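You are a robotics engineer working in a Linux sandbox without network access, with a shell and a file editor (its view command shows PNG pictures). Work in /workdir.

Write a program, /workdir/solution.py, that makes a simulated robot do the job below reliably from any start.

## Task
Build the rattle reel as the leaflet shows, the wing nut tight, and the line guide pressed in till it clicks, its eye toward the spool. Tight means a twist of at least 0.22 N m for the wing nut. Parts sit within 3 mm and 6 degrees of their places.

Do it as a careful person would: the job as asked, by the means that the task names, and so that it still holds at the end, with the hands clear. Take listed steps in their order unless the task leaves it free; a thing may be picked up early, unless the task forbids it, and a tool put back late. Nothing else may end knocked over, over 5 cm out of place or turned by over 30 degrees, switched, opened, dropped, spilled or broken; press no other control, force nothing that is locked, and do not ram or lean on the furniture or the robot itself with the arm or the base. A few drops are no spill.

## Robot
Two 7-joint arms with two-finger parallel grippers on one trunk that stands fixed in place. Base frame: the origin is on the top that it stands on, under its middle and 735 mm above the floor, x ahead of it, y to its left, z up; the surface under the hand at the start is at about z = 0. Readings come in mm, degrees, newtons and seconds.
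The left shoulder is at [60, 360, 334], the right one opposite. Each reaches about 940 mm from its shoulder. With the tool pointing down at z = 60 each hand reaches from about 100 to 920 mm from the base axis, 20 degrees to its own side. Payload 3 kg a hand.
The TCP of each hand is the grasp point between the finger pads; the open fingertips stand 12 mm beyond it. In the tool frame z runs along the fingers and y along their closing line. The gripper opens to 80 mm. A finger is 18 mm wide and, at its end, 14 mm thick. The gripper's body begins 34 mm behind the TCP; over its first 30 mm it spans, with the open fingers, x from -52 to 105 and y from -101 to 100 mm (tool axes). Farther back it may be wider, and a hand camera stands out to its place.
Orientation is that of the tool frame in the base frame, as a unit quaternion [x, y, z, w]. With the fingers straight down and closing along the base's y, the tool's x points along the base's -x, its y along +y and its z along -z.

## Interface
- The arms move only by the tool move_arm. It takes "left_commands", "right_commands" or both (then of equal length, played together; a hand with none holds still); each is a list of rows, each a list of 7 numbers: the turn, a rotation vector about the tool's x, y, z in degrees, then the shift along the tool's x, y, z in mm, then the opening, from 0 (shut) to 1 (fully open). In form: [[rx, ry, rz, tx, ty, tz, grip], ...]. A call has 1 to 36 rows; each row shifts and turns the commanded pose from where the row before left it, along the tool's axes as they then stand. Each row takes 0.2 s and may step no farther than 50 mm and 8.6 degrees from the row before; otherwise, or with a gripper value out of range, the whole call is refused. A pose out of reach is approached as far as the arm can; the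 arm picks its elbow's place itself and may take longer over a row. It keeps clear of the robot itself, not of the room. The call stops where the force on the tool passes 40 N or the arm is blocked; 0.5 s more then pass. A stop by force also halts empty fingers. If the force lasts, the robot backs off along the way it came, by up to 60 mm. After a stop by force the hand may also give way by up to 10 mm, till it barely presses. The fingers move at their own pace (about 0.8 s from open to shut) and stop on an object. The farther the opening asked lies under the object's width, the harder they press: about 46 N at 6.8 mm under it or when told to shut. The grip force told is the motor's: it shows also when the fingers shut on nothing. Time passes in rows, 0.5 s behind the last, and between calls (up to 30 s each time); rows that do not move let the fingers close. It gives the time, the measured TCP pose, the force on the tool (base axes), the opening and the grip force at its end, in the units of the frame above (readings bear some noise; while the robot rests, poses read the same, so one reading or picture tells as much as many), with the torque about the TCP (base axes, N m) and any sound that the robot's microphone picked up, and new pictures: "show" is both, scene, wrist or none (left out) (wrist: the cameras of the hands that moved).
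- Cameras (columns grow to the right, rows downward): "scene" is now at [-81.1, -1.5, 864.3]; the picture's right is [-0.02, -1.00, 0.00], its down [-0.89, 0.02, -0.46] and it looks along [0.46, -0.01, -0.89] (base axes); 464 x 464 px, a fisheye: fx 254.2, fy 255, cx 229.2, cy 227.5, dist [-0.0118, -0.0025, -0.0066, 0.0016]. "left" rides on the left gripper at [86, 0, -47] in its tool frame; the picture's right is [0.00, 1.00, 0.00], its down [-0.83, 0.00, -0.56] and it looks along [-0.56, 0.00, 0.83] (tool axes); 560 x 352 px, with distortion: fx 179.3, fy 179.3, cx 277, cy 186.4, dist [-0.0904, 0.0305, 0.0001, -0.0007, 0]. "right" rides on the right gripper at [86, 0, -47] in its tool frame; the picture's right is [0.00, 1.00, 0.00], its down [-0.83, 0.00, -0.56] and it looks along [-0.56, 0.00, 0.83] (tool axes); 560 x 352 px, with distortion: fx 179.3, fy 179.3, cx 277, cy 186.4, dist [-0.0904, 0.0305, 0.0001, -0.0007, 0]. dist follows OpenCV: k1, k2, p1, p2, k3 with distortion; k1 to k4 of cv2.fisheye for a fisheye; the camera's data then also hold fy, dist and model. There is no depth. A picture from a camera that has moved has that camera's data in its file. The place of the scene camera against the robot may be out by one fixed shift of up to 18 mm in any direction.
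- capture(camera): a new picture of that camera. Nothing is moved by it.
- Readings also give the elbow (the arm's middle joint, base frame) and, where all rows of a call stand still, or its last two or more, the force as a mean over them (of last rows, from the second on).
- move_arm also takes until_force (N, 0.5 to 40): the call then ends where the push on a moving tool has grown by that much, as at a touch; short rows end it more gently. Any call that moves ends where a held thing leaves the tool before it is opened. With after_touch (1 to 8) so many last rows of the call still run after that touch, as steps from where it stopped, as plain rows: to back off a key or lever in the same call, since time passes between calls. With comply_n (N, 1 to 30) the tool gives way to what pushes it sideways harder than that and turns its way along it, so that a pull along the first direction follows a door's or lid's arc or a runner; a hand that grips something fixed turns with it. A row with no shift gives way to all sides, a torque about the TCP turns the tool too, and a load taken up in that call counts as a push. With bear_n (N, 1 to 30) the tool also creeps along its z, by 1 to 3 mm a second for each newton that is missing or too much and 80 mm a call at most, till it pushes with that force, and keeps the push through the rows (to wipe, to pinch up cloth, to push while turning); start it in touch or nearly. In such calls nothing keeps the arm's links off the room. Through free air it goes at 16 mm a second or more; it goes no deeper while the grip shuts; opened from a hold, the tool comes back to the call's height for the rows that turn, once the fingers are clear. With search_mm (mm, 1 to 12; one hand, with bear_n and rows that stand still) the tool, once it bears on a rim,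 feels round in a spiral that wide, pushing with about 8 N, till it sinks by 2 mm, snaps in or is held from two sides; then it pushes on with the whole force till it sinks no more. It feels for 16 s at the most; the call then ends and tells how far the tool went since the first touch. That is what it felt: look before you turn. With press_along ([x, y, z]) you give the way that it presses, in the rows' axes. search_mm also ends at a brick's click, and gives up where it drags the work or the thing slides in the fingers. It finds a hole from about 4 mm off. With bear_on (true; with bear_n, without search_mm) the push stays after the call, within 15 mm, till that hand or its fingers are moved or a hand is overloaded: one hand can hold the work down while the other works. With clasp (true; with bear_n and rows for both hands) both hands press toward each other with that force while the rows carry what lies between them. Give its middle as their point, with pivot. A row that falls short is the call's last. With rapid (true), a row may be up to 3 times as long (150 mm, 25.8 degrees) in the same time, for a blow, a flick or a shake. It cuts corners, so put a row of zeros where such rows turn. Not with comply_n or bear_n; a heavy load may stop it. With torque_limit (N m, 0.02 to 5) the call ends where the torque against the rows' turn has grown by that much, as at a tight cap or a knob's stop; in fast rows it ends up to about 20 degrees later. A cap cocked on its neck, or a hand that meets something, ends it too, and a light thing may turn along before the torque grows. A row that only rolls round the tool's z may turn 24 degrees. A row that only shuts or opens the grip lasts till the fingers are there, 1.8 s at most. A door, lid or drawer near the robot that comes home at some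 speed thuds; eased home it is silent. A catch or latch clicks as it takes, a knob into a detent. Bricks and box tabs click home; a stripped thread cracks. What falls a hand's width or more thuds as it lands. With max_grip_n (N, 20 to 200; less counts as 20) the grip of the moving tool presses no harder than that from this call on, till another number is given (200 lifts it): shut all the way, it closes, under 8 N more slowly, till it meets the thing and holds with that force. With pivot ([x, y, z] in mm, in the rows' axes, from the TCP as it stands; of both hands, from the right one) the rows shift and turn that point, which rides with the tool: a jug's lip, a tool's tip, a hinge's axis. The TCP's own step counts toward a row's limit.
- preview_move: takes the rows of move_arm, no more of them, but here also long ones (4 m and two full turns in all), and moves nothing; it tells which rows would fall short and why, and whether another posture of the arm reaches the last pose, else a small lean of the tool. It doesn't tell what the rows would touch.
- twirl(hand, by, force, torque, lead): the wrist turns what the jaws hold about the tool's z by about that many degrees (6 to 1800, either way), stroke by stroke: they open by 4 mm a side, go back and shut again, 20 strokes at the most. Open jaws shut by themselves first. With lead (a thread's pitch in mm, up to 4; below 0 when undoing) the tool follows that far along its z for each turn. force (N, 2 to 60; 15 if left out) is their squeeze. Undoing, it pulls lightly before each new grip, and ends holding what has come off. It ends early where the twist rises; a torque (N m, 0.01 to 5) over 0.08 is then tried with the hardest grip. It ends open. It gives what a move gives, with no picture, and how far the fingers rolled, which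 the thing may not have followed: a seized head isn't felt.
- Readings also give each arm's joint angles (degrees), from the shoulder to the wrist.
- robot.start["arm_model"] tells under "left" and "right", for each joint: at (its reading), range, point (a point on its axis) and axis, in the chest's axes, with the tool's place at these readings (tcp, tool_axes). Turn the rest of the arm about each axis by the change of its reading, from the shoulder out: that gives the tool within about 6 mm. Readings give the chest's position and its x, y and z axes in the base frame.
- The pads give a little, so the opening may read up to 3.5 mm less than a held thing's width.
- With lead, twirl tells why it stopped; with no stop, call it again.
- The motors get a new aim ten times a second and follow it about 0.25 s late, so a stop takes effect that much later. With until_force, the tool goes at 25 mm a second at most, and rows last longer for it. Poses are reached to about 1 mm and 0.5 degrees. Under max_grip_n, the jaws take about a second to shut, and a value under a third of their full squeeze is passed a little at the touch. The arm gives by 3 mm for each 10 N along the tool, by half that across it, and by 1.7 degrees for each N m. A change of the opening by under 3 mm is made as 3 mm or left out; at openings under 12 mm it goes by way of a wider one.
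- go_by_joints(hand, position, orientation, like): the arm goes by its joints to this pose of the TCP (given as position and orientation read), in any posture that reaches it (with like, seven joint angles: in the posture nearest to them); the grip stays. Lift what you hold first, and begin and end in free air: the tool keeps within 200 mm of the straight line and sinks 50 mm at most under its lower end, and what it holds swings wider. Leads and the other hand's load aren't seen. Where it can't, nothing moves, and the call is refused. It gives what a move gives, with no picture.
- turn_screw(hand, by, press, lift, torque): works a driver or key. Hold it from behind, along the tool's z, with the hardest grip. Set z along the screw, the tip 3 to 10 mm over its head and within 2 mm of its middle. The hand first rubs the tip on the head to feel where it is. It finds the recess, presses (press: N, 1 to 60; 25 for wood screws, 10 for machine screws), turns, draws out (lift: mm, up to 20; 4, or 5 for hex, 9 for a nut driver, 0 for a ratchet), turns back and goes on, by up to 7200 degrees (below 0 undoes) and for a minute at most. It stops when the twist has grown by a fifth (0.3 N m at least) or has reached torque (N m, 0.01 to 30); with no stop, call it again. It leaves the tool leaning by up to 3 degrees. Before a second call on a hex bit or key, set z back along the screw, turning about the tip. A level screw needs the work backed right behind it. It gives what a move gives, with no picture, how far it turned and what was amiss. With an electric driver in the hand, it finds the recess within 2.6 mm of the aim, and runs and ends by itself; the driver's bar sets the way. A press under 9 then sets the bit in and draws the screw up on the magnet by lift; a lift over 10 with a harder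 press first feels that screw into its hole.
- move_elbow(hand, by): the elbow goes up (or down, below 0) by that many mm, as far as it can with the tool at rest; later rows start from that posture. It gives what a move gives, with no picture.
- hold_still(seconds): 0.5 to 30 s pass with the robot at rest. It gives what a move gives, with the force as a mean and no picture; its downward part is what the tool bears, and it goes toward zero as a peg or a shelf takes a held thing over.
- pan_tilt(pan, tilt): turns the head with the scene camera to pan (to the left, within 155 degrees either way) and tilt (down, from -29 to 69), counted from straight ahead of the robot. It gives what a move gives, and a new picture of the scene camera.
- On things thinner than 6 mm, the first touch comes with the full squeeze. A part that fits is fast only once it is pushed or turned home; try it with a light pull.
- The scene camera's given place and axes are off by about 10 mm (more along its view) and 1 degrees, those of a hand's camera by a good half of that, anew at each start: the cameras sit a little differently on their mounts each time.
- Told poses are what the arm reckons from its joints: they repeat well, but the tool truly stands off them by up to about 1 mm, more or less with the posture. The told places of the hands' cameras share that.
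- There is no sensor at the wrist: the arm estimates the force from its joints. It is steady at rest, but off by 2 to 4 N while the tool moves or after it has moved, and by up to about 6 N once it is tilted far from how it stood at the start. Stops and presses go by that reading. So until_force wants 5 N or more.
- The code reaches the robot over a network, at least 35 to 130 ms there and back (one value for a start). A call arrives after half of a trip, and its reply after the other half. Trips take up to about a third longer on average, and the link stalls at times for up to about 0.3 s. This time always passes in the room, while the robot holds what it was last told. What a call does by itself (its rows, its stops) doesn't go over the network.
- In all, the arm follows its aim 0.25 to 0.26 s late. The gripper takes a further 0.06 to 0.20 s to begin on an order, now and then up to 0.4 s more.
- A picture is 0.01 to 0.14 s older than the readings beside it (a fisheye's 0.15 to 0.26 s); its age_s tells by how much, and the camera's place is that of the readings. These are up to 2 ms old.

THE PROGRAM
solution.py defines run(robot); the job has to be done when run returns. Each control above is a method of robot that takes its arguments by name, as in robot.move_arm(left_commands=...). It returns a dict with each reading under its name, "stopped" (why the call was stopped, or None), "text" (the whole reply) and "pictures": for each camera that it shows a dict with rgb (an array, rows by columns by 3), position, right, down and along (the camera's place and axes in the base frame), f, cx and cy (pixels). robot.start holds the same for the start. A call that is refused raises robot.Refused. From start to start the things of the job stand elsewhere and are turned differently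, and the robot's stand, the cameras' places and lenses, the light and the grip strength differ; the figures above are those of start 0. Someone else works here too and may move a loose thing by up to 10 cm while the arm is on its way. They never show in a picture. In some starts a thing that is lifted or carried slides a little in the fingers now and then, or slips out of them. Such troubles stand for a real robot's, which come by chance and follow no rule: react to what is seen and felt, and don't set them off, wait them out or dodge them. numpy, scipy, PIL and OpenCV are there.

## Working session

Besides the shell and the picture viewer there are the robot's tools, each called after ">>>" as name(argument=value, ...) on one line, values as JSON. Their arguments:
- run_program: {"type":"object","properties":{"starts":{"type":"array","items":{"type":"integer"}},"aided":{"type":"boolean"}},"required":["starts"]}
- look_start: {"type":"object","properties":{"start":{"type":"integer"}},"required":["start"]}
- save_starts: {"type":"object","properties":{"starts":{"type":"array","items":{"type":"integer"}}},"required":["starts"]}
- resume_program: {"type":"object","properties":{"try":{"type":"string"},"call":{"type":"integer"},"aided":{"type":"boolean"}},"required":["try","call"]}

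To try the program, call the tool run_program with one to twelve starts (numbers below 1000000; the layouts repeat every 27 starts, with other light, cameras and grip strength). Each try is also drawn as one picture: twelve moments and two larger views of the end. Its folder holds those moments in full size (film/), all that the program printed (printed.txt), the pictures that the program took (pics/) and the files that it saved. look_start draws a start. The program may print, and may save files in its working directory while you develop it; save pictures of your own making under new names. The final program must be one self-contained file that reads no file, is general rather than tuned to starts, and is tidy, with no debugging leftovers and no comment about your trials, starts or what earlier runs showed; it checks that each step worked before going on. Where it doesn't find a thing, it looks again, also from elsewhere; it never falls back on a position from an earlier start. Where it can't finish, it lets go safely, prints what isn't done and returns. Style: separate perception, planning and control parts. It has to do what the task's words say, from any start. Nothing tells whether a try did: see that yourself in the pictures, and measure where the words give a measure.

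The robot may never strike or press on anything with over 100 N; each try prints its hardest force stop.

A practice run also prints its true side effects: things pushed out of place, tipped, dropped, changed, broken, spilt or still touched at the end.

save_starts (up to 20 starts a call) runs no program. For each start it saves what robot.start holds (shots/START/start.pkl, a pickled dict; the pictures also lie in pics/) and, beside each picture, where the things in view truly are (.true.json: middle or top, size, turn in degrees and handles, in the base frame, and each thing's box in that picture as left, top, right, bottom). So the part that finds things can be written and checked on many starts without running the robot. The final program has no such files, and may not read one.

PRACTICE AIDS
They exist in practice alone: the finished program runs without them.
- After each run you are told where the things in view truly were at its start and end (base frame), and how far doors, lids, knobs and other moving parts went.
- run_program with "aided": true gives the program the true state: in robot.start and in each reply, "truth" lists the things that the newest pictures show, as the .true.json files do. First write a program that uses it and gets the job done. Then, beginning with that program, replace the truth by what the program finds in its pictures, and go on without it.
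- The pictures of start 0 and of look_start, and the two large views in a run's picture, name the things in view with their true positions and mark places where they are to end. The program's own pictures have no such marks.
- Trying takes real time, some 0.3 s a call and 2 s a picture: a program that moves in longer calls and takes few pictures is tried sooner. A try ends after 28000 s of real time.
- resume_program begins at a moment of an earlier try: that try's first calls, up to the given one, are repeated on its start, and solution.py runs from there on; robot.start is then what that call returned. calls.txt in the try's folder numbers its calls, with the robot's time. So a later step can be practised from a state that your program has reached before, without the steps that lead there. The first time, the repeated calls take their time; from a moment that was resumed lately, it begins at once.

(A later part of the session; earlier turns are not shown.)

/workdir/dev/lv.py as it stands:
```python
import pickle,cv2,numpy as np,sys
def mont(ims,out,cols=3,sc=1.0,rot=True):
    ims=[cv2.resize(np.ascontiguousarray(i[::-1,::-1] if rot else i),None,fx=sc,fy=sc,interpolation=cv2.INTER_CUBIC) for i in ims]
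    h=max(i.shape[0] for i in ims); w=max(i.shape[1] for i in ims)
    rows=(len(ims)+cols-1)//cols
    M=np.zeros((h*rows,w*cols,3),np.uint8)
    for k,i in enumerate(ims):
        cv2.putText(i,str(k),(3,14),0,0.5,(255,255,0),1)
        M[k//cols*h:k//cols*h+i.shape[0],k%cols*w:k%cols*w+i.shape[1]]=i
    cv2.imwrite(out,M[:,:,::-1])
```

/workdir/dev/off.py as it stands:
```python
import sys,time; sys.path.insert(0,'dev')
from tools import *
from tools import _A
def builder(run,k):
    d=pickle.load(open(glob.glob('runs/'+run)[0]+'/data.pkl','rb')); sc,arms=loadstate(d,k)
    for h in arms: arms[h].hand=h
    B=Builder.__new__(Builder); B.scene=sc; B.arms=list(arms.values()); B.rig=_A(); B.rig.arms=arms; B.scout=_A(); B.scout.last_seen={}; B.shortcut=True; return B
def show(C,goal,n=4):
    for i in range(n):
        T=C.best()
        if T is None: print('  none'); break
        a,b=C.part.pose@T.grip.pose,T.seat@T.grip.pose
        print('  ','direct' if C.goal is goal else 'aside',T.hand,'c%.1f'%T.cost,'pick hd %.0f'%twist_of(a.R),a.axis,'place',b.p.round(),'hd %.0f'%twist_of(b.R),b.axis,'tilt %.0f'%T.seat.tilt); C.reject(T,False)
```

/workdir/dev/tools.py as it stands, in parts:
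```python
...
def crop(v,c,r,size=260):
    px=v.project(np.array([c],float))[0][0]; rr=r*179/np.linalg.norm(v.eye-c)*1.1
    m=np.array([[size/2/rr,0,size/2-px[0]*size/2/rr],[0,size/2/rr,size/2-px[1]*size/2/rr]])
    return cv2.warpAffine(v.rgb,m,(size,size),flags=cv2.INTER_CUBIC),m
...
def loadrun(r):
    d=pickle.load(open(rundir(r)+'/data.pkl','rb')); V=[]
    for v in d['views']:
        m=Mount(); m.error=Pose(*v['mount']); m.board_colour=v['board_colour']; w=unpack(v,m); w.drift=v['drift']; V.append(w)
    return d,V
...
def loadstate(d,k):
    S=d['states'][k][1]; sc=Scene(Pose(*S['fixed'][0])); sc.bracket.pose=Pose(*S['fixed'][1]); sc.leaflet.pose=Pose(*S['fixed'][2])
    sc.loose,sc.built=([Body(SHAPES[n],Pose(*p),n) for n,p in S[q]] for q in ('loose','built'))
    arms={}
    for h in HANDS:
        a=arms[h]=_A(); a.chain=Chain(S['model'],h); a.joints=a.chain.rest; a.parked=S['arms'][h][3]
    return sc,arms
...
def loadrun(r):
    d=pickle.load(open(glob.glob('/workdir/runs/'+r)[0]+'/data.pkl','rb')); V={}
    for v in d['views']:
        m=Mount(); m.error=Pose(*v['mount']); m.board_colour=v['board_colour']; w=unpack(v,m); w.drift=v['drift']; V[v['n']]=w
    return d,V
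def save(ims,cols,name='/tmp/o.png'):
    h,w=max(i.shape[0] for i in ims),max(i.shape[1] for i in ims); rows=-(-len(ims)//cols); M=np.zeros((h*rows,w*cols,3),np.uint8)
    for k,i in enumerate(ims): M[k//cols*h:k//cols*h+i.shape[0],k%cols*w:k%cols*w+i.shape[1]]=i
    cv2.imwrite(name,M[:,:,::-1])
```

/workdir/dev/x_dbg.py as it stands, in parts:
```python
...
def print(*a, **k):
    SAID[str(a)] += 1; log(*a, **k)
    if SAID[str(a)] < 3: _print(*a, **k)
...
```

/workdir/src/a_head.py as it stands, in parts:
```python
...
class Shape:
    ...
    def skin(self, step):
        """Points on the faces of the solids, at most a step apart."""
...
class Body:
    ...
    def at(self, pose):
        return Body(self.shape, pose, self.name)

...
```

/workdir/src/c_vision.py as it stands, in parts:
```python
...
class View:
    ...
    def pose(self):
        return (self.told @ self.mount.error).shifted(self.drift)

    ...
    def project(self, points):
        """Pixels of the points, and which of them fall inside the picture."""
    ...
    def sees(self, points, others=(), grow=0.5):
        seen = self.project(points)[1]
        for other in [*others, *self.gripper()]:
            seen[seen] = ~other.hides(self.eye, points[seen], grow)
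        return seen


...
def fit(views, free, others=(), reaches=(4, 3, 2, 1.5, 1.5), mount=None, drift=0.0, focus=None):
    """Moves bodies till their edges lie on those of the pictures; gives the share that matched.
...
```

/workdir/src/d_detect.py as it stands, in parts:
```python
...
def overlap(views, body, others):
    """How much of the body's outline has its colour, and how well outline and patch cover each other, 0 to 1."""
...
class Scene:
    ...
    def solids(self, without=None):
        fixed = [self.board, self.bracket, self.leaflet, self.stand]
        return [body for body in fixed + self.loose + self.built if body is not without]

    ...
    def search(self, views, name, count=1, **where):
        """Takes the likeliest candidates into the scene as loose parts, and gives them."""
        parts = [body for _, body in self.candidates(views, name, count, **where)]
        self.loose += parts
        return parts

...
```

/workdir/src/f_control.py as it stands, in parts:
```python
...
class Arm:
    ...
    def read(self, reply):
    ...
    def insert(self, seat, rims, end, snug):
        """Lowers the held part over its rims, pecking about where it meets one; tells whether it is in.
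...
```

```bash
cd /workdir; cut -c1-230 runs/046_start143/log.txt | awk 'NR>10' | grep -v "^ held\|^ seen True" | head -150
```

```text
 take l c1.5 lean 0 hd -15>-30 fall 0 agr 1.03 moved [ 1.2 -0.2  0. ] w 11.3/12
2 move_away wing nut call 61 t 116 short 0
 no transfer
2 move_away wing nut call 65 t 122 short 0
 no transfer
2 move_away wing nut call 69 t 126 short 0
 no transfer
2 place_part red half call 73 t 129 short 0
 take l c5.1 lean -20 hd -38>-8 fall 11 agr 0.75 moved [ 1.3 -1.6 -0. ] w 21.1/22
3 place_part bell call 90 t 159 short 0
 take ASIDE tilt 0>0 r c0.6 lean 0 hd 18>45 fall 0 agr 0.63 moved [ 1.  -0.2  0. ] w 13.0/14
  touch holding [-0.3 -0.5  0.3] F [-0.1  0.   0.8]
 search bell 1 []
3 place_part bell call 106 t 200 short 0
 search bell 1 []
 take l c2.9 lean -10 hd -15>-135 fall 0 agr 0.53 moved [ 0.7 -0.3  0. ] w 13.9/14
 seen False 0.58 n3 [ 0.1 -0.1  0.1] true (array([1. , 0.7, 0. ]), -131.0, 0)
4 place_part bell call 131 t 243 short 0
 search bell 1 []
 take r c3.3 lean -42 hd 0>116 fall 0 agr 0.56 moved [-0.6 -1.9 -0. ] w 13.0/14
  STOP 143 [ 547.8 -349.3  107.6] stopped in row 4 (right hand): the held thing left the tool; the commanded pose is now the
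Trying again: the bell slipped out of the fingers.
4 place_part bell call 144 t 263 short 0
 search bell 3 [(0.55, array([ 572., -368.,    9.]), 0), (0.42, array([ 664., -475.,    9.]), 0)]
 search bell 3 [(0.51, array([ 571., -368.,    8.]), 0)]
 take r c2.7 lean -42 hd 2>116 fall 0 agr 0.61 moved [0.1 0.1 0. ] w 13.2/14
 seen False 0.39 n86 [ 0.  -0.5 -0.3] true (array([1.3, 0.7, 0.3]), 91.0, 0)
5 place_part bell call 182 t 323 short 0
 search bell 1 []
 take r c5.3 lean 9 hd 45>176 fall 7 agr 0.57 moved [-0.7 -1.4 -0. ] w 12.2/14
6 place_part rung call 199 t 349 short 0
 take l c0.6 lean 0 hd -45>-64 fall 0 agr 1.06 moved [ 0.8 -0.5  0. ] w 8.9/10
7 place_part rung call 219 t 386 short 0
 take l c0.0 lean 0 hd -45>-64 fall 0 agr 0.99 moved [ 0.6 -0.4  0. ] w 8.9/10
8 place_part rung call 236 t 411 short 0
 search rung 1 []
 take l c0.1 lean 0 hd -45>-19 fall 0 agr 0.59 moved [ 0.3 -0.4  0. ] w 8.9/10
9 place_part rung call 253 t 443 short 0
 take l c0.1 lean 0 hd -0>-50 fall 0 agr 0.77 moved [0.6 0.1 0. ] w 8.9/10
10 place_part rung call 270 t 469 short 0
 search rung 1 []
Trying again: the rung isn't where it was.
10 place_part rung call 274 t 477 short 0
 search rung 3 [(np.float64(0.41), array([ 628., -180.,   21.]), 35)]
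 search rung 2 []
 search rung 7 [(np.float64(0.3), array([ 501., -228.,   36.]), 90)]
 search rung 3 []
 search rung 3 []
 search rung 3 []
 search rung 3 [(0.65, array([ 560., -282.,   42.]), 0)]
 search rung 3 []
 search rung 0 []
 search rung 3 [(np.float64(0.42), array([ 560., -449.,   14.]), 52), (np.float64(0.41), array([ 688., -570.,   15.]), 59)]
 search rung 3 []
 search rung 3 []
 search rung 0 []
 search rung 0 []
 search rung 2 []
 search rung 1 []
 search rung 3 [(np.float64(0.5), array([ 567., -450.,    5.]), 88)]
 search rung 3 [(np.float64(0.45), array([ 556., -460.,   19.]), 38)]
 take r c0.9 lean -20 hd 60>-5 fall 0 agr 0.83 moved [0.2 0.  0. ] w 8.9/10
11 place_part rung call 444 t 1029 short 8
 search rung 1 []
  missed right 0.0 9.9 [0. 0. 6.] [ 0.  0. 45.] [-0.2 -0.7 -0.7]
Trying again: the fingers missed the rung.
11 place_part rung call 453 t 1050 short 8
 search rung 3 [(np.float64(0.42), array([ 583., -524.,   25.]), 0)]
 search rung 3 [(np.float64(0.41), array([ 571., -513.,   20.]), 17)]
 search rung 1 [(np.float64(1.01), array([ 571., -499.,   23.]), 21)]
Trying again: the rung isn't where it was.
11 place_part rung call 475 t 1121 short 8
 search rung 1 [(np.float64(0.64), array([ 691., -581.,   22.]), 22)]
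Trying again: the rung isn't where it was.
11 place_part rung call 479 t 1133 short 8
 search rung 1 [(np.float64(0.64), array([ 808., -655.,    5.]), 92)]
Trying again: the rung isn't where it was.
11 place_part rung call 483 t 1146 short 8
 search rung 1 [(np.float64(0.78), array([ 777., -728.,    9.]), 83)]
Trying again: the rung isn't where it was.
11 place_part rung call 487 t 1161 short 8
 search rung 1 [(np.float64(0.83), array([ 767., -748.,   11.]), 82)]
Trying again: the rung isn't where it was.
11 place_part rung call 491 t 1173 short 8
 search rung 1 [(np.float64(0.71), array([ 737., -711.,    5.]), 91)]
Trying again: the rung isn't where it was.
11 place_part rung call 495 t 1190 short 8
 no transfer
11 place_part rung call 559 t 1217 short 68
 search rung 1 [(np.float64(0.73), array([ 781., -584.,    4.]), 89)]
Trying again: the rung isn't where it was.
11 place_part rung call 563 t 1226 short 68
 search rung 1 [(np.float64(0.65), array([ 847., -499.,   14.]), 42)]
Trying again: the rung isn't where it was.
11 place_part rung call 567 t 1243 short 68
 search rung 1 []
  missed right 0.0 9.9 [0. 0. 6.] [ 0.  0. 45.] [ 0.4  0.4 -0.8]
Trying again: the fingers missed the rung.
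11 place_part rung call 576 t 1272 short 68
 search rung 3 []
 search rung 7 [(np.float64(0.33), array([ 672., -379.,    9.]), 92)]
 search rung 3 []
 search rung 3 []
 search rung 3 []
 search rung 3 [(np.float64(0.52), array([ 581., -518.,   21.]), 10), (np.float64(0.4), array([ 562., -468.,    4.]), 94)]
 search rung 3 []
 search rung 3 []
 search rung 0 []
 search rung 3 []
 search rung 0 []
 search rung 0 []
 search rung 2 []
 search rung 1 [(np.float64(0.69), array([  85., -121.,   34.]), 26), (np.float64(0.55), array([ 61., -89.,  16.]), 94)]
 search rung 1 [(np.float64(0.45), array([  98., -127.,   35.]), 9)]
 search rung 1 []
Trying again: the rung isn't where it was.
11 place_part rung call 711 t 1726 short 80
 search rung 2 []
 search rung 7 [(np.float64(0.38), array([ 569., -458.,    5.]), 88)]
 search rung 3 [(0.84, array([ 560., -282.,   42.]), 0)]
 take ASIDE tilt 0>0 r c0.1 lean 0 hd 15>60 fall 0 agr 0.69 moved [0.7 0.3 0. ] w 8.6/10
  touch holding [-0.  -0.2  1.6] F [-0.2 -1.9  2. ]
11 place_part rung call 769 t 1901 short 80
 take r c0.6 lean -10 hd 30>26 fall 0 agr 1.15 moved [ 0.3 -0.4  0. ] w 8.9/10
12 place_part cream half call 789 t 1925 short 80
  stance 0.99 1 2
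  stance 0.89 0 2
  stance 0.94 0 2
  stance 0.85 0 2
  stance 0.95 0 2
  stance 0.99 0 2
 take l c0.9 lean 0 hd -16>4 fall 0 agr 0.80 moved [ 0.2 -0.   0.2] w 23.5/26
  STOP 807 [231.6 -23.3 123.6] stopped in row 3 (left hand): the held thing left the tool; the commanded pose is now the 
Trying again: the cream half slipped out of the fingers.
12 place_part cream half call 808 t 1954 short 80
 search cream half 3 [(0.86, array([210.,  32.,  25.]), 0)]
  stance 0.73 1 2
  stance 0.64 1 2
  stance 0.80 1 2
  stance 0.85 1 2
  stance 0.91 0 2
  stance 0.89 0 2
 take l c0.1 lean 0 hd -134>-116 fall 0 agr 0.87 moved [-0.8 -0.7 -0.1] w 25.0/26
13 place_part washer call 840 t 2002 short 80
 take l c0.5 lean 0 hd -120>-90 fall 3 agr 0.70 moved [ 0.1  0.3 -0. ] w 24.0/26
14 place_part wing nut call 857 t 2022 short 80
Trying again: no wing nut is seen where a hand can take it.
14 place_part wing nut call 857 t 2022 short 80
 search wing nut 0 []
 search wing nut 7 [(0.43, array([ 112., -134.,   22.]), 0), (0.4, array([  80., -101.,   22.]), 0)]
```

```bash
cd /workdir; cut -c1-230 runs/046_start143/log.txt | head -12; cut -c1-230 runs/046_start143/log.txt | awk '/^14 place_part/{f=1} f' | head -60; head -8 runs/037_start8/log.txt | cut -c1-200; grep -A2 move_away runs/037_start8/log.txt; grep -h "nut" runs/037_start8/log.txt
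```

```text
 search red half 7 [(0.83, array([  83., -116.,   34.]), 0)]
 search cream half 7 [(0.85, array([210.,  36.,  24.]), 0)]
 search bell 7 [(0.59, array([ 651., -295.,    8.]), 0), (0.51, array([ 573., -365.,    9.]), 0), (0.47, array([ 498., -161.,   21.]), 0)]
 search spacer 7 [(0.85, array([ 297., -104.,   19.]), 0)]
 search wing nut 7 [(0.31, array([ 670., -103.,   10.]), 0)]
0 place_part spacer call 27 t 47 short 0
 take l c0.8 lean 0 hd -135>-15 fall 51 agr 0.92 moved [0.2 0.  0. ] w 22.3/24
 held 0.76 end 51.7 d [ 0.   0.  -0.3] [0.  1.6 0. ] off [ 0.4 -0.1 -0.8] 
 seen True 0.92 n103 [-0.4 -0.1  0.5] true (array([-0. ,  0.3, -0.7]), -84.0, 0)
1 place_part bushing call 44 t 91 short 0
 take l c1.5 lean 0 hd -15>-30 fall 0 agr 1.03 moved [ 1.2 -0.2  0. ] w 11.3/12
 held 0.86 end 0.0 d [-0.4 -0.2 -0.9] [0.3 0.1 0. ] off [ 0.4 -0.1 -0.3] 
14 place_part wing nut call 857 t 2022 short 80
Trying again: no wing nut is seen where a hand can take it.
14 place_part wing nut call 857 t 2022 short 80
 search wing nut 0 []
 search wing nut 7 [(0.43, array([ 112., -134.,   22.]), 0), (0.4, array([  80., -101.,   22.]), 0)]
 search wing nut 3 []
 search wing nut 1 [(0.41, array([  96., -121.,   22.]), 0)]
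 search wing nut 1 []
  missed left 0.0 17.8 [-2.5  0.  10. ] [0.  0.  5.8] [-0.1  0.3 -0.9]
Trying again: the fingers missed the wing nut.
14 place_part wing nut call 905 t 2116 short 80
 search wing nut 1 [(0.43, array([ 60., -84.,  22.]), 0)]
 search wing nut 1 [(0.47, array([ 59., -85.,  22.]), 0)]
 search wing nut 1 []
Trying again: the wing nut isn't where it was.
14 place_part wing nut call 919 t 2149 short 80
 search wing nut 1 []
 search wing nut 7 [(0.4, array([ 77., -99.,  22.]), 0)]
 search wing nut 1 []
 search wing nut 3 [(0.44, array([ 101., -124.,   22.]), 0)]
 search wing nut 2 []
 search wing nut 3 []
 search wing nut 3 []
 search wing nut 0 []
 search wing nut 3 []
 search wing nut 0 []
 search wing nut 0 []
 search wing nut 2 [(0.56, array([ 215., -301.,    8.]), 123)]
 search wing nut 3 [(0.44, array([ 215., -301.,    8.]), 122)]
Trying again: no wing nut is seen where a hand can take it.
14 place_part wing nut call 1013 t 2338 short 80
 search wing nut 3 [(0.43, array([ 215., -301.,    8.]), 122)]
 search wing nut 3 [(0.43, array([ 215., -301.,    8.]), 122)]
Trying again: no wing nut is seen where a hand can take it.
14 place_part wing nut call 1031 t 2372 short 80
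 search wing nut 3 [(0.44, array([ 215., -301.,    8.]), 123)]
 search wing nut 3 [(0.44, array([ 215., -301.,    8.]), 122)]
Trying again: no wing nut is seen where a hand can take it.
14 place_part wing nut call 1049 t 2407 short 80
 search wing nut 3 [(0.44, array([ 215., -301.,    8.]), 122)]
 search wing nut 3 [(0.43, array([ 215., -301.,    7.]), 122)]
Trying again: no wing nut is seen where a hand can take it.
14 place_part wing nut call 1067 t 2441 short 80
 search wing nut 3 [(0.42, array([ 215., -301.,    8.]), 123)]
 search wing nut 3 [(0.44, array([ 215., -300.,    7.]), 122)]
Trying again: no wing nut is seen where a hand can take it.
14 place_part wing nut call 1085 t 2476 short 80
 search wing nut 3 [(0.42, array([ 215., -300.,    7.]), 122)]
 search wing nut 3 [(0.42, array([ 215., -300.,    8.]), 122)]
Trying again: no wing nut is seen where a hand can take it.
14 place_part wing nut call 1103 t 2510 short 80
 search wing nut 3 [(0.43, array([ 214., -300.,    8.]), 122)]
 search wing nut 3 [(0.42, array([ 215., -300.,    8.]), 122)]
Trying again: no wing nut is seen where a hand can take it.
14 place_part wing nut call 1121 t 2546 short 80
 search wing nut 3 [(0.42, array([ 215., -300.,    7.]), 122)]
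  STOP 1132 [ 214.1 -300.7  132.8] stopped in row 9 (left hand): the arm was blocked (arm near the other arm); the commanded 
 search wing nut 2 [(0.42, array([ 215., -300.,    7.]), 122)]
Trying again: no wing nut is seen where a hand can take it.
14 place_part wing nut call 1138 t 2578 short 80
 search red half 7 [(array([  84., -117.,   34.]), 0)]
 search cream half 7 [(array([210.,  36.,  24.]), 0)]
 search bell 7 [(array([ 651., -295.,    9.]), 0), (array([ 574., -365.,    9.]), 0), (array([ 499., -160.,   21.]), 0)]
 search spacer 7 [(array([ 298., -104.,   18.]), 0)]
 search wing nut 7 [(array([ 216., -301.,    8.]), 123)]
0 place_part spacer call 28 t 50 short 0
 take l c0.8 lean 0 hd -135>-15 fall 51 agr 0.93 moved [0.3 0.2 0. ] w 22.2/24
 held 0.77 end 51.0 d [-0.  -0.  -0.3] [0. 1. 0.] off [ 0.5  0.2 -0.8] 
2 move_away wing nut call 64 t 124 short 0
 take ASIDE tilt 123>123 l c17.6 lean 9 hd -148>-60 fall 0 agr 0.66 moved [ 1.7  0.7 -0. ] w 40.0/41
 search wing nut 1 [(array([298., -48.,  20.]), 123)]
2 move_away wing nut call 79 t 148 short 0
 take ASIDE tilt 123>123 l c9.4 lean 0 hd -61>-30 fall 0 agr 0.62 moved [-0.1  0.  -0. ] w 40.0/41
 search wing nut 1 [(array([257., -62.,  20.]), 123)]
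2 move_away wing nut call 94 t 167 short 0
 take ASIDE tilt 123>123 l c9.3 lean 0 hd -31>-0 fall 1 agr 0.65 moved [-0.  0.  0.] w 40.0/41
 search wing nut 1 [(array([299., -48.,  19.]), 123)]
 search wing nut 7 [(array([ 216., -301.,    8.]), 123)]
2 move_away wing nut call 64 t 124 short 0
 search wing nut 1 [(array([298., -48.,  20.]), 123)]
2 move_away wing nut call 79 t 148 short 0
 search wing nut 1 [(array([257., -62.,  20.]), 123)]
2 move_away wing nut call 94 t 167 short 0
 search wing nut 1 [(array([299., -48.,  19.]), 123)]
```

```bash
cd /workdir; cat dev/tools.py; cat dev/pv.py; for s in 158 147 156; do echo == $s; grep -B3 -A8 "Trying" runs/046_start$s/log.txt | cut -c1-200 | grep -v "^ held\|^ seen True"; done
```

```text
import pickle,sys,glob,os
from lv import mont
exec(''.join(open(f).read() for f in sorted(glob.glob('/workdir/src/*.py'))))
np.set_printoptions(precision=2,suppress=True,linewidth=160)
def overlay(view,bodies,others=(),sc=4,pad=12,box=None,grip=False,draw=True):
    E=[visible_edges(view,b,[*bodies,*others],grip)[1] for b in bodies]; A=np.vstack(E)
    if box is None:
        if not len(A): return np.zeros((20,20,3),np.uint8)
        lo=np.maximum(A.min(0)-pad,0).astype(int); hi=np.minimum(A.max(0)+pad,view.rgb.shape[1::-1]).astype(int)
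    else: lo,hi=np.array(box[:2]),np.array(box[2:])
    if sc>20: sc=sc/max(hi-lo)
    im=cv2.resize(view.rgb[lo[1]:hi[1],lo[0]:hi[0]],None,fx=sc,fy=sc,interpolation=cv2.INTER_CUBIC)
    if draw:
      for e,col in zip(E,itertools.cycle([(0,255,0),(0,255,255),(255,0,255)])):
        for q in (e-lo+0.5)*sc-0.5: cv2.circle(im,(int(q[0]*16),int(q[1]*16)),10,col,-1,cv2.LINE_AA,4)
    return im
def old_views():
    M={h:Mount() for h in HANDS}
    for h,d in [('left',[2.69,-2.22,-3.37]),('right',[3.66,2.7,-1])]:
        M[h].error=Pose(np.array(d)@CAMERA_IN_TOOL.R,Rotation.from_rotvec([-.5,.28,-.28],degrees=True).as_matrix())
    out=[]
    for f in ['005','006']:
        out.append([View(v['pic'],M[v['h']],Pose(*v['pose']),v['w']) for v in pickle.load(open(f'/workdir/runs/{f}_start0/views.pkl','rb'))])
    return M,out[0],out[1]
def measure(views,make,dims,pose,sig,reaches=(5,4,3,2,2,1.5,1.5),others=(),dsig=2.0,drift=0.3,fixed=()):
    """joint fit of dimensions and pose"""
    keys=[k for k in dims if k not in fixed]; dims=dict(dims); body=Body(make(**dims),pose); n=len(keys)
    S=np.r_[np.full(n,dsig),np.array(sig)*[1,1,1,.01745,.01745,.01745],np.full(3*len(views),drift)]; tot=np.zeros(len(S))
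    for reach in reaches:
        JJ=[];MM=[];WW=[]
        for v,view in enumerate(views):
            eye=body.pose.local(view.eye); P0=body.pose(body.shape.edges(eye)[0])
            pts,px,nr,dk=visible_edges(view,body,others)
            if not len(pts): continue
            idx=np.array([np.abs(P0-p).sum(1).argmin() for p in pts])
            m,w=match_edges(view,px,nr,dk,reach)
            g=np.stack([((view.project(pts+0.05*e)[0]-px)*nr).sum(1)/0.05 for e in np.eye(3)],1)
            J=np.zeros((len(pts),len(S)))
            for i,k in enumerate(keys):
                for h in (1e-5,-1e-5):
                    P1=body.pose(make(**{**dims,k:dims[k]+h}).edges(eye)[0])
                    if len(P1)==len(P0): J[:,i]=((P1-P0)[idx]*g).sum(1)/h; break
            J[:,n:n+6]=np.c_[g,np.cross(pts-body.pose.p,g)]; J[:,n+6+3*v:n+9+3*v]=-g
            JJ.append(J*S);MM.append(m);WW.append(w)
        J,m,w0=np.vstack(JJ),np.concatenate(MM),np.concatenate(WW); st=np.zeros(len(S))
        for sc in (.7*reach,.5*reach,.35*reach,.3*reach):
            w=w0/(1+((m-J@st)/sc)**2)**2/.49; H=J.T@(J*w[:,None])+np.eye(len(S)); st=np.linalg.solve(H,J.T@(w*m)-tot)
        tot+=st; d=st*S
        for i,k in enumerate(keys): dims[k]+=d[i]
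        body=Body(make(**dims),body.pose.turned(Rotation.from_rotvec(d[n+3:n+6]).as_matrix()).shifted(d[n:n+3]))
        for v,view in enumerate(views): view.drift=view.drift+d[n+6+3*v:n+9+3*v]
    sd=np.sqrt(np.diag(np.linalg.inv(H)))*S
    print(' '.join('%s=%.2f(%.2f)'%(k,dims[k],sd[i]) for i,k in enumerate(keys)),'| p',body.pose.p,'yaw %.2f tilt %.2f'%(body.pose.yaw,body.pose.tilt),'share %.2f'%np.mean(w0*(np.abs(m-J@st)<.7)))
    return body
NAMES = {"spool spacer": "spacer", "spool bushing": "bushing", "red spool half": "red half", "cream spool half": "cream half", "reel bell": "bell", "spool rung": "rung", "drag washer": "washer", "wing nut": "wing nut", "line guide": "guide"}
def unpack(v,mount):
    tool=Pose(*v['tool']); cam=tool@CAMERA_IN_TOOL
    pic=dict(rgb=cv2.imdecode(v['jpg'],1),f=v['focal'][0],fy=v['focal'][1],cx=v['centre'][0],cy=v['centre'][1],dist=v['dist'],position=cam.p,right=cam.R[:,0],down=cam.R[:,1],along=cam.R[:,2])
    w=View(pic,mount,tool,v['opening']); w.meta=v; return w
def load(f):
    d=pickle.load(open(f,'rb')); M={h:Mount() for h in HANDS}
    return d,M,[unpack(v,M[v['hand']]) for v in d['views']]
def show_mount(m): return 't',(CAMERA_IN_TOOL.R@m.error.p).round(2),'r',Rotation.from_matrix(m.error.R).as_rotvec(degrees=True).round(2)
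def cal(s):
    d,M,V=load(f'/workdir/runs/010_start{s}/data.pkl'); c=pickle.load(open('/workdir/dev/cal.pkl','rb'))[s]
    for h in HANDS: M[h].error=Pose(*c[0][h])
    for v,dr in zip(V,c[1]): v.drift=dr
    sc=Scene(Pose(*c[2])); sc.bracket.pose=Pose(*c[3]); return d,sc,V
STARTS=[0,2,3,7,8,9,12,21,23,24]
def crop(v,c,r,size=260):
    px=v.project(np.array([c],float))[0][0]; rr=r*179/np.linalg.norm(v.eye-c)*1.1
    m=np.array([[size/2/rr,0,size/2-px[0]*size/2/rr],[0,size/2/rr,size/2-px[1]*size/2/rr]])
    return cv2.warpAffine(v.rgb,m,(size,size),flags=cv2.INTER_CUBIC),m
def cropover(v,body,r,size=260,others=(),c=None):
    im,m=crop(v,body.pose([0,0,body.shape.skin(50)[:,2].max()/2]) if c is None else c,r,size)
    for q in visible_edges(v,body,others)[1]@m[:,:2].T+m[:,2]: cv2.circle(im,(int(q[0]*16),int(q[1]*16)),12,(0,255,0),-1,cv2.LINE_AA,4)
    return im
def true_bodies(d):
    out=[]
    for t in d['truth']:
        if t['name'] in NAMES:
            n=NAMES[t['name']]; b=Body(SHAPES[n],upright([*t['centre'][:2],t['centre'][2]-t['size'][2]/2],t['yaw']),n); b.t=t
            if t['tilt']<3: b.pose.p[2]=t['foot_top_z'][0]
            out.append(b)
    return out
def rundir(r): return glob.glob('/workdir/runs/%03d_start*'%int(r))[0]
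def loadrun(r):
    d=pickle.load(open(rundir(r)+'/data.pkl','rb')); V=[]
    for v in d['views']:
        m=Mount(); m.error=Pose(*v['mount']); m.board_colour=v['board_colour']; w=unpack(v,m); w.drift=v['drift']; V.append(w)
    return d,V
class _A: pass
def loadstate(d,k):
    S=d['states'][k][1]; sc=Scene(Pose(*S['fixed'][0])); sc.bracket.pose=Pose(*S['fixed'][1]); sc.leaflet.pose=Pose(*S['fixed'][2])
    sc.loose,sc.built=([Body(SHAPES[n],Pose(*p),n) for n,p in S[q]] for q in ('loose','built'))
    arms={}
    for h in HANDS:
        a=arms[h]=_A(); a.chain=Chain(S['model'],h); a.joints=a.chain.rest; a.parked=S['arms'][h][3]
    return sc,arms
def heldbody(v):
    n,p,R=v.meta['held']; return Body(SHAPES[n],v.tool.shifted(v.drift)@Pose(p,R),n)
def loadrun(r):
    d=pickle.load(open(glob.glob('/workdir/runs/'+r)[0]+'/data.pkl','rb')); V={}
    for v in d['views']:
        m=Mount(); m.error=Pose(*v['mount']); m.board_colour=v['board_colour']; w=unpack(v,m); w.drift=v['drift']; V[v['n']]=w
    return d,V
def save(ims,cols,name='/tmp/o.png'):
    h,w=max(i.shape[0] for i in ims),max(i.shape[1] for i in ims); rows=-(-len(ims)//cols); M=np.zeros((h*rows,w*cols,3),np.uint8)
    for k,i in enumerate(ims): M[k//cols*h:k//cols*h+i.shape[0],k%cols*w:k%cols*w+i.shape[1]]=i
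    cv2.imwrite(name,M[:,:,::-1])
import sys,re,collections; sys.path.insert(0,'dev')
from tools import *
def previews(d):
    for h,p,q,j,rows,text in d['previews']:
        P=Pose(p,Rotation.from_quat(q).as_matrix()); poses=[]
        for r in rows:
            P=P@Pose(r[3:6],Rotation.from_rotvec(r[:3],degrees=True).as_matrix()); poses.append(P)
        m=re.search(r'\(row (\d+): ([^;]*); short by ([\d.]+) mm and ([\d.]+)',text)
        yield h,np.array(p),np.array(j),poses,m,text
if __name__=='__main__':
    d=pickle.load(open(glob.glob('runs/'+sys.argv[1])[0]+'/data.pkl','rb')); sc,arms=loadstate(d,0); seen=set(); last=None
    for h,p,j,poses,m,text in previews(d):
        if not m: continue
        k=int(m[1])-1; key=(h,tuple((poses[k].p/40).round()),round(twist_of(poses[k].R)/60))
        if key in seen: continue
        seen.add(key)
        if last is None or np.abs(last-j).max()>1: print('from',h,p,j.round())
        last=j; J,s=arms[h].chain.postures([poses[k]])
        print(' ',k+1,len(poses),m[2][:34],m[3],m[4],poses[k].p.round(),'hd %.0f'%twist_of(poses[k].R),poses[k].axis,J[0].round().astype(int),s.round(1))
== 158
11 place_part rung call 267 t 446 short 0
 search rung 1 [(np.float64(0.55), array([ 552., -422.,   18.]), 49)]
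Trying again: the rung isn't where it was.
11 place_part rung call 271 t 452 short 0
 search rung 1 [(0.72, array([ 522., -320.,   43.]), 0)]
Trying again: the rung isn't where it was.
11 place_part rung call 277 t 472 short 0
 search rung 1 []
 take l c1.0 lean 10 hd -60>-59 fall 0 agr 0.59 moved [0.2 1.5 0. ] w 8.8/10
12 place_part cream half call 296 t 514 short 0
  stance 0.95 1 2
  stance 0.92 1 2
  stance 0.94 13 2
Trying again: a rung doesn't stand upright.
11 place_part rung call 302 t 522 short 0
 take l c1.0 lean 7 hd -16>-1 fall 0 agr 0.79 moved [-1.4  0.1  1.3] w 8.8/10
12 place_part cream half call 319 t 543 short 0
  stance 0.93 0 2
  stance 0.98 0 2
  stance 0.98 0 2
== 147
10 place_part rung call 223 t 365 short 0
Trying again: the rung lies a little off.
10 place_part rung call 227 t 373 short 0
 search rung 1 []
 take l c0.6 lean 9 hd -75>167 fall 0 agr 0.53 moved [ 1.3 -0.3 -0. ] w 9.0/10
11 place_part rung call 244 t 402 short 0
 search rung 1 []
 take l c0.6 lean 9 hd -75>-178 fall 0 agr 0.53 moved [ 0.5 -0.6  0. ] w 8.8/10
== 156
  stance 0.99 1 2
 take l c0.7 lean 0 hd -97>-35 fall 0 agr 0.86 moved [ 0.7  0.5 -0. ] w 24.8/26
  STOP 344 [246.7  -4.5 118.8] stopped in row 3 (left hand): the held thing left the tool; the commanded pose is now the 
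Trying again: the cream half slipped out of the fingers.
12 place_part cream half call 345 t 541 short 17
 search cream half 3 [(0.85, array([238.,  24.,  25.]), 0)]
  stance 0.91 0 2
  stance 0.91 0 2
  stance 0.83 0 2
  stance 0.79 0 2
  stance 0.94 0 2
  stance 0.99 0 2
--
13 place_part washer call 377 t 590 short 17
 search washer 1 [(0.58, array([ 419., -153.,   22.]), 0)]
Trying again: the washer isn't where it was.
13 place_part washer call 381 t 596 short 17
 search washer 1 [(0.7, array([ 420., -153.,   22.]), 0)]
Trying again: the washer isn't where it was.
13 place_part washer call 385 t 599 short 17
 take l c0.5 lean 0 hd -150>-165 fall 3 agr 0.79 moved [ 0.1 -0.1  0. ] w 23.8/26
14 place_part wing nut call 402 t 619 short 17
 take l c1.0 lean 0 hd -150>180 fall 0 agr 0.70 moved [-0.5  0.4 -0. ] w 17.0/18
```

```bash
cd /workdir; cat > dev/t.py <<'EOF'
from off import *
d,V=loadrun('046_start143'); ks=sorted(V); print(ks[:12],[k for k in ks if 268<k<280 or 855<k<925])
ims=[]
def add(k,c,r=45):
    v=V[k]; im,m=crop(v,np.array(c,float),r,260); cv2.putText(im,str(k),(4,16),0,.55,(255,255,0),1); ims.append(im)
for k in ks[:7]:
    if V[k].sees(np.array([[215,-301,8.]]))[0]: add(k,(215,-301,8))
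add([k for k in ks if 270<k<=274][0],(561,-281,42),60)
for k in [k for k in ks if 880<k<905][-3:]: add(k,(96,-121,22),60)
for k in [k for k in ks if 1013<k<1031][:3]: add(k,(215,-301,8),30)
for k in [k for k in ks if 470<k<480][:2]: add(k,(571,-499,23),80)
save(ims,5)
EOF
python3 -c "import sys;sys.path.insert(0,'dev');exec(open('dev/t.py').read())"
```

```text
[7, 10, 13, 18, 21, 24, 27, 31, 38, 44, 48, 55] [270, 274, 277, 857, 862, 865, 868, 873, 876, 879, 882, 885, 888, 893, 896, 900, 908, 913, 919, 924]
```

View /tmp/o.png

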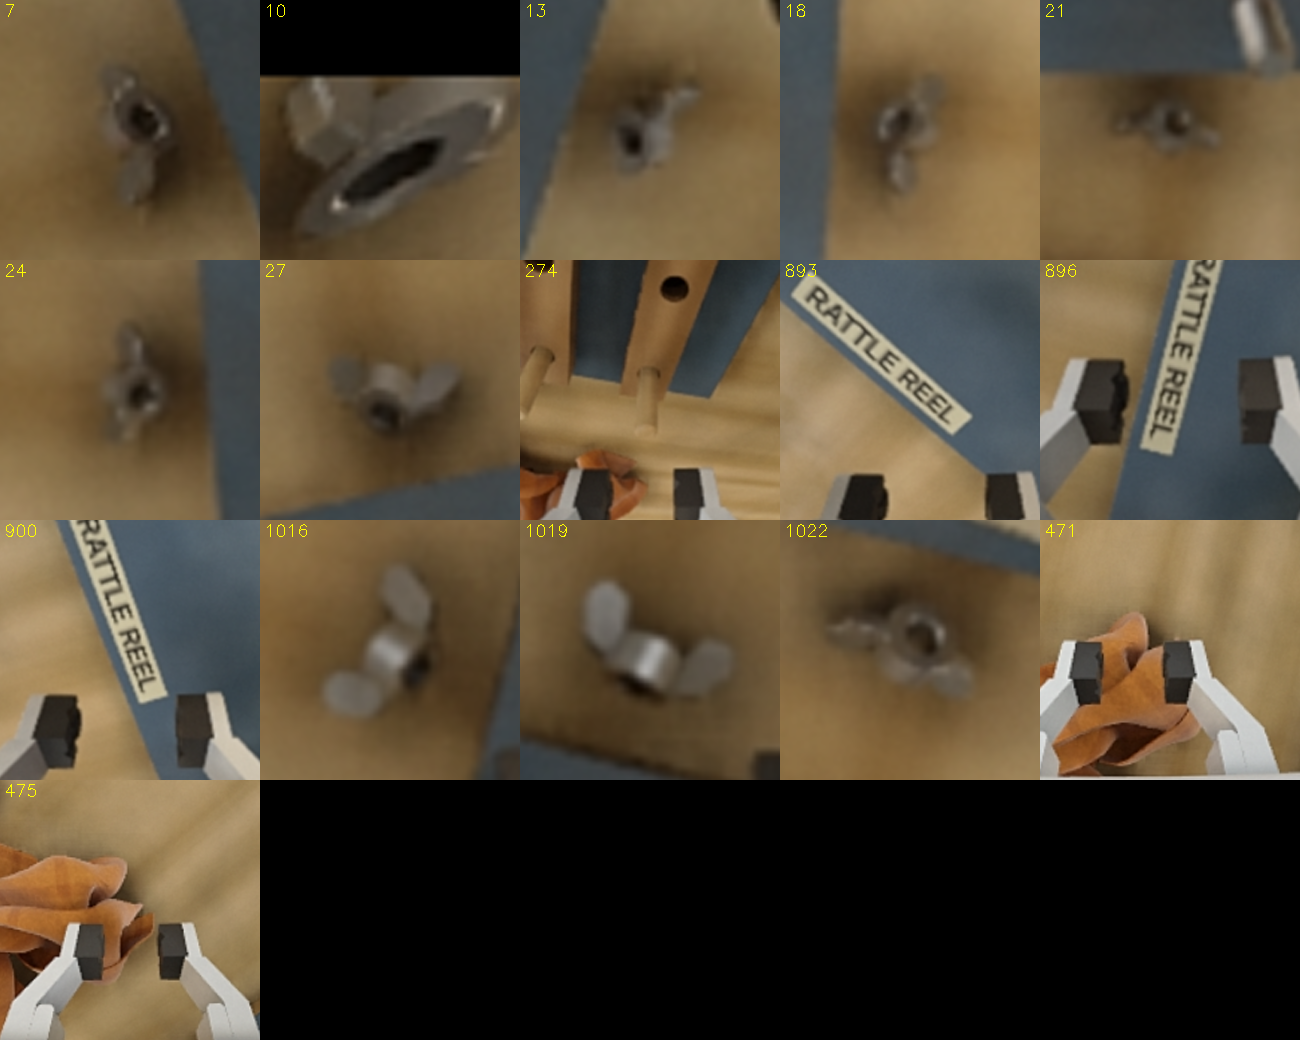

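```bash
cd /workdir; sed -n 120,261p src/c_vision.py; cat > dev/t.py <<'EOF'
from off import *
for run,k,calls in (('046_start143','c1013',(7,13,18,21,24,27,1016,1019,1022)),('037_start8',0,None)):
  d,V=loadrun(run); ks=sorted(V); sc,_=loadstate(d,k if k in d['states'] else [q for q in d['states'] if str(q).startswith('c103')][0])
  nut=[b for b in sc.loose if b.name=='wing nut']; print(nut and nut[0].middle)
  if not nut: 
      sc.search([V[c] for c in (1016,1019,1022)],'wing nut',near=np.array([215,-301,8.]),reach=30); nut=[b for b in sc.loose if b.name=='wing nut']
  nut=nut[0]
  for c in calls or ks[:7]:
    v=V[c]; pts=nut.pose(nut.shape.skin(1.5)); px,ins=v.project(pts); 
    if ins.mean()<.9: continue
    m=np.zeros(v.rgb.shape[:2],np.uint8); m[px[:,1].round().astype(int),px[:,0].round().astype(int)]=1; m=cv2.morphologyEx(m,cv2.MORPH_CLOSE,np.ones((3,3)))
    t=(v.tones-v.mount.board_colour); ring=(cv2.dilate(m,np.ones((9,9)))-cv2.dilate(m,np.ones((3,3))))>0
    b=nut.at(nut.pose); sh=fit([v],[(b,(1,1,.5,1,1,3))],sc.solids(nut))
    print(c,m.sum(),'in',np.percentile(t[m>0],[20,50,80],axis=0).T.round(2).tolist(),'ring',np.median(t[ring],0),'share %.2f'%sh,np.array(overlap([v],b,sc.solids(nut))))
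EOF
python3 -c "import sys;sys.path.insert(0,'dev');exec(open('dev/t.py').read())"
```

```text
    points, tangents, dark = body.shape.edges(body.pose.local(view.eye))
    points, tangents = body.pose(points), tangents @ body.pose.R.T
    lifted = points + 1.2 * unit(view.eye - points)
    seen = ~body.hides(view.eye, lifted, -0.3)
    seen &= view.project(points)[1] if on_gripper else view.sees(lifted, [b for b in others if b is not body], 0.8)
    points, tangents, dark = points[seen], tangents[seen], dark[seen]
    pixels = view.project(points)[0]
    along = unit(view.project(points + 0.1 * tangents)[0] - pixels)
    return points, pixels, np.c_[-along[:, 1], along[:, 0]], dark


def edge_strength(view, pixels, normals, dark, reach):
    """Contrast across each edge point at offsets along its normal: (offsets, strengths)."""
    offsets = np.arange(-reach - 1.0, reach + 1.01, 0.5)
    along = np.c_[normals[:, 1], -normals[:, 0]]
    across = pixels[:, None] + offsets[:, None] * normals[:, None]
    profile = sum(view.colours(across + side * along[:, None]) for side in (-0.8, 0.0, 0.8)) / 3
    slope = profile[:, 2:] - profile[:, :-2]
    strength = np.linalg.norm(slope, axis=2)
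    return offsets[1:-1], np.where(dark[:, None] * slope.sum(2) < 0, 0.0, strength)


def match_edges(view, pixels, normals, dark, reach):
    """For each edge point: how far off along its normal the picture's edge lies, and a weight."""
    offsets, strength = edge_strength(view, pixels, normals, dark, reach)
    before, here, after = strength[:, :-2], strength[:, 1:-1], strength[:, 2:]
    nearness = np.exp(-0.5 * (offsets[1:-1] / (0.6 * reach)) ** 2)
    merit = np.where((here > before) & (here >= after), np.sqrt(here) * nearness, 0.0)
    rows, best = np.arange(len(pixels)), merit.argmax(1)
    a, b, c = before[rows, best], here[rows, best], after[rows, best]
    offset = offsets[1:-1][best] + 0.25 * (a - c) / np.minimum(a - 2 * b + c, -1e-6)
    found = merit[rows, best] > 0
    return np.where(found, offset, 0.0), found * np.clip((b - 3.0) / 12.0, 0, 1)


def fit(views, free, others=(), reaches=(4, 3, 2, 1.5, 1.5), mount=None, drift=0.0, focus=None):
    """Moves bodies till their edges lie on those of the pictures; gives the share that matched.

    free lists (body, sigmas) or (body, sigmas, frame): how far the body may shift along (mm) and
    turn about (degrees) the frame's axes. With mount, those are the same for the cameras' mounts,
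    which the fingers then help to fix; drift is how far each view may stand off its told place.
    Edges near the focus count most.
    """
    mounts = list({id(v.mount): v.mount for v in views}.values()) if mount is not None else []
    to_radians = np.array([1, 1, 1, *[np.pi / 180] * 3])
    sigmas = np.concatenate([np.array(f[1]) * to_radians for f in free] +
                            [np.array(mount) * to_radians for _ in mounts] + [np.full(3 * len(views), drift)])
    frames = [f[2] if len(f) > 2 else Pose(f[0].pose.p) for f in free]
    bodies = [f[0] for f in free]
    first_view = 6 * (len(free) + len(mounts))
    total = np.zeros(len(sigmas))
    share = 0.0
    for reach in reaches:
        rows, misses, weights = [], [], []
        for v, view in enumerate(views):
            items = list(enumerate(bodies))
            if mounts and view.tool is not None:
                items.append((None, Body(finger_marks(view.opening), view.tool.shifted(view.drift))))
            for b, body in items:
                points, pixels, normals, dark = visible_edges(view, body, [*bodies, *others], b is None)
                if not len(points):
                    continue
                miss, weight = match_edges(view, pixels, normals, dark, reach)
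                if focus is not None:
                    weight = weight / (1 + (np.linalg.norm(points - focus, axis=1) / 70) ** 2)
                g = np.stack([((view.project(points + 0.05 * e)[0] - pixels) * normals).sum(1) / 0.05
                              for e in np.eye(3)], 1)
                J = np.zeros((len(points), len(sigmas)))
                if b is not None:
                    J[:, 6 * b:6 * b + 6] = np.c_[g @ frames[b].R, np.cross(points - frames[b].p, g) @ frames[b].R]
                    J[:, first_view + 3 * v:first_view + 3 * v + 3] = -g
                if mounts:
                    m, cam = 6 * (len(free) + mounts.index(view.mount)), view.pose
                    J[:, m:m + 6] = -np.c_[g @ cam.R, np.cross(points - cam.p, g) @ cam.R]
                rows.append(J * sigmas)
                misses.append(miss)
                weights.append(weight)
        if not rows:
            return 0.0
        J, miss, weight = np.vstack(rows), np.concatenate(misses), np.concatenate(weights)
        step = np.zeros(len(sigmas))
        for scale in (0.7 * reach, 0.5 * reach, 0.35 * reach, 0.3 * reach):
            w = weight / (1 + ((miss - J @ step) / scale) ** 2) ** 2 / 0.7 ** 2
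            step = np.linalg.solve(J.T @ (J * w[:, None]) + np.eye(len(step)), J.T @ (w * miss) - total)
        share = float(np.mean(weight * (np.abs(miss - J @ step) < 0.7)))
        total += step
        step = step * sigmas
        for b, body in enumerate(bodies):
            shift, spin = frames[b].R @ step[6 * b:6 * b + 3], frames[b].R @ step[6 * b + 3:6 * b + 6]
            body.pose = body.pose.turned(Rotation.from_rotvec(spin).as_matrix(), frames[b].p).shifted(shift)
            frames[b] = frames[b].shifted(shift)
        for k, m in enumerate(mounts):
            d = step[6 * (len(free) + k):][:6]
            m.error = m.error @ Pose(d[:3], Rotation.from_rotvec(d[3:]).as_matrix())
        for v, view in enumerate(views):
            view.drift = view.drift + step[first_view + 3 * v:][:3]
    return share


def edge_field(view, blur):
    """Per pixel, the doubled direction of the edge there; its length nears 1 on a clear edge."""
    if blur not in view.fields:
        gx = cv2.Sobel(view.image, cv2.CV_32F, 1, 0, scale=0.25)
        gy = cv2.Sobel(view.image, cv2.CV_32F, 0, 1, scale=0.25)
        xx, yy, xy = (gx * gx).sum(2), (gy * gy).sum(2), (gx * gy).sum(2)
        field = np.dstack([xx - yy, 2 * xy]) / (xx + yy + 12.0 ** 2)[:, :, None]
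        view.fields[blur] = cv2.GaussianBlur(field, (0, 0), blur)
    return view.fields[blur]


def apart_from(view, bodies):
    """A copy of the view in which a scan doesn't find the edges that these bodies explain."""
    known = np.zeros(view.rgb.shape[:2], np.uint8)
    for body in bodies:
        points = body.pose(np.vstack([body.shape.creases, body.shape.edges(body.pose.local(view.eye))[0]]))
        pixels = view.project(points[view.sees(points + 1.2 * unit(view.eye - points), bodies, -0.3)])[0]
        known[tuple(np.rint(pixels).astype(int).T[::-1])] = 1
    rest = copy.copy(view)
    rest.fields = {**view.fields, 1.0: edge_field(view, 1.0) * (1 - cv2.dilate(known, np.ones((5, 5))))[:, :, None]}
    return rest


def scan(views, body, shifts, others=(), blur=1.0, most=250, on_gripper=False):
    """How well the body's edges agree with the pictures (-1 to 1) at each of the shifts."""
    score, count = np.zeros(len(shifts)), 0
    for view in views:
        points, _, normals, _ = visible_edges(view, body, others, on_gripper)
        keep = slice(None, None, len(points) // most + 1)
        points, (nx, ny) = points[keep], normals[keep].T
        if len(points):
            pixels = view.project((points + shifts[:, None]).reshape(-1, 3))[0]
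            size = np.array(view.rgb.shape[1::-1])
            col, row = np.clip(np.rint(pixels), 0, size - 1).astype(int).T
            field = edge_field(view, blur)[row, col].reshape(len(shifts), -1, 2)
            score += field[:, :, 0] @ (nx * nx - ny * ny) + field[:, :, 1] @ (2 * nx * ny)
            count += len(points)
    return score / max(count, 20)


def grid(reach, step, axes=(EX, EY)):
    ticks = np.arange(-round(reach / step), round(reach / step) + 1) * step
    return np.array(list(itertools.product(ticks, repeat=len(axes)))) @ np.array(axes)
[]
7 318 in [[0.25, 0.28, 0.32], [-0.39, -0.31, -0.26], [-0.48, -0.14, -0.01]] ring [ 0.34 -0.52 -0.03] share 0.40 [0.09 0.09]
13 161 in [[0.21, 0.25, 0.29], [-0.35, -0.27, -0.21], [-0.34, -0.03, 0.15]] ring [ 0.32 -0.48  0.1 ] share 0.36 [0.45 0.41]
18 288 in [[0.25, 0.27, 0.3], [-0.38, -0.32, -0.27], [-0.25, -0.0, 0.08]] ring [ 0.34 -0.5   0.09] share 0.27 [0.11 0.11]
21 206 in [[0.25, 0.29, 0.32], [-0.42, -0.34, -0.28], [-0.38, -0.19, -0.08]] ring [ 0.34 -0.49 -0.  ] share 0.00 [0. 0.]
24 270 in [[0.25, 0.28, 0.31], [-0.41, -0.33, -0.27], [-0.41, -0.15, -0.03]] ring [ 0.35 -0.51 -0.03] share 0.33 [0.1  0.09]
27 436 in [[0.21, 0.25, 0.3], [-0.38, -0.29, -0.22], [-0.47, -0.13, 0.05]] ring [ 0.34 -0.5  -0.09] share 0.32 [0.39 0.39]
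1016 432 in [[0.19, 0.23, 0.31], [-0.4, -0.25, -0.19], [-0.28, 0.07, 0.17]] ring [ 0.35 -0.53 -0.06] share 0.37 [0.56 0.54]
1019 427 in [[0.15, 0.21, 0.28], [-0.35, -0.22, -0.13], [-0.28, 0.01, 0.25]] ring [ 0.34 -0.52 -0.17] share 0.42 [0.72 0.66]
1022 542 in [[0.24, 0.27, 0.31], [-0.39, -0.31, -0.24], [-0.36, -0.12, 0.04]] ring [ 0.35 -0.51 -0.04] share 0.37 [0.24 0.24]
[ 215.63 -301.25    8.04]
7 349 in [[0.18, 0.2, 0.23], [-0.27, -0.2, -0.16], [-0.2, 0.02, 0.11]] ring [ 0.29 -0.44  0.08] share 0.49 [0.84 0.79]
13 182 in [[0.15, 0.19, 0.22], [-0.27, -0.19, -0.14], [-0.12, 0.09, 0.22]] ring [ 0.28 -0.42  0.14] share 0.47 [0.82 0.76]
19 310 in [[0.16, 0.2, 0.24], [-0.28, -0.2, -0.15], [-0.22, -0.03, 0.19]] ring [ 0.28 -0.39  0.09] share 0.56 [0.83 0.78]
22 191 in [[0.19, 0.21, 0.24], [-0.29, -0.24, -0.2], [-0.11, 0.09, 0.23]] ring [ 0.27 -0.37  0.21] share 0.58 [0.7  0.66]
25 271 in [[0.18, 0.21, 0.25], [-0.3, -0.23, -0.18], [-0.12, 0.06, 0.17]] ring [ 0.28 -0.4   0.11] share 0.59 [0.74 0.7 ]
28 518 in [[0.14, 0.18, 0.23], [-0.26, -0.19, -0.11], [-0.3, 0.02, 0.29]] ring [ 0.28 -0.39 -0.07] share 0.51 [0.87 0.79]
```

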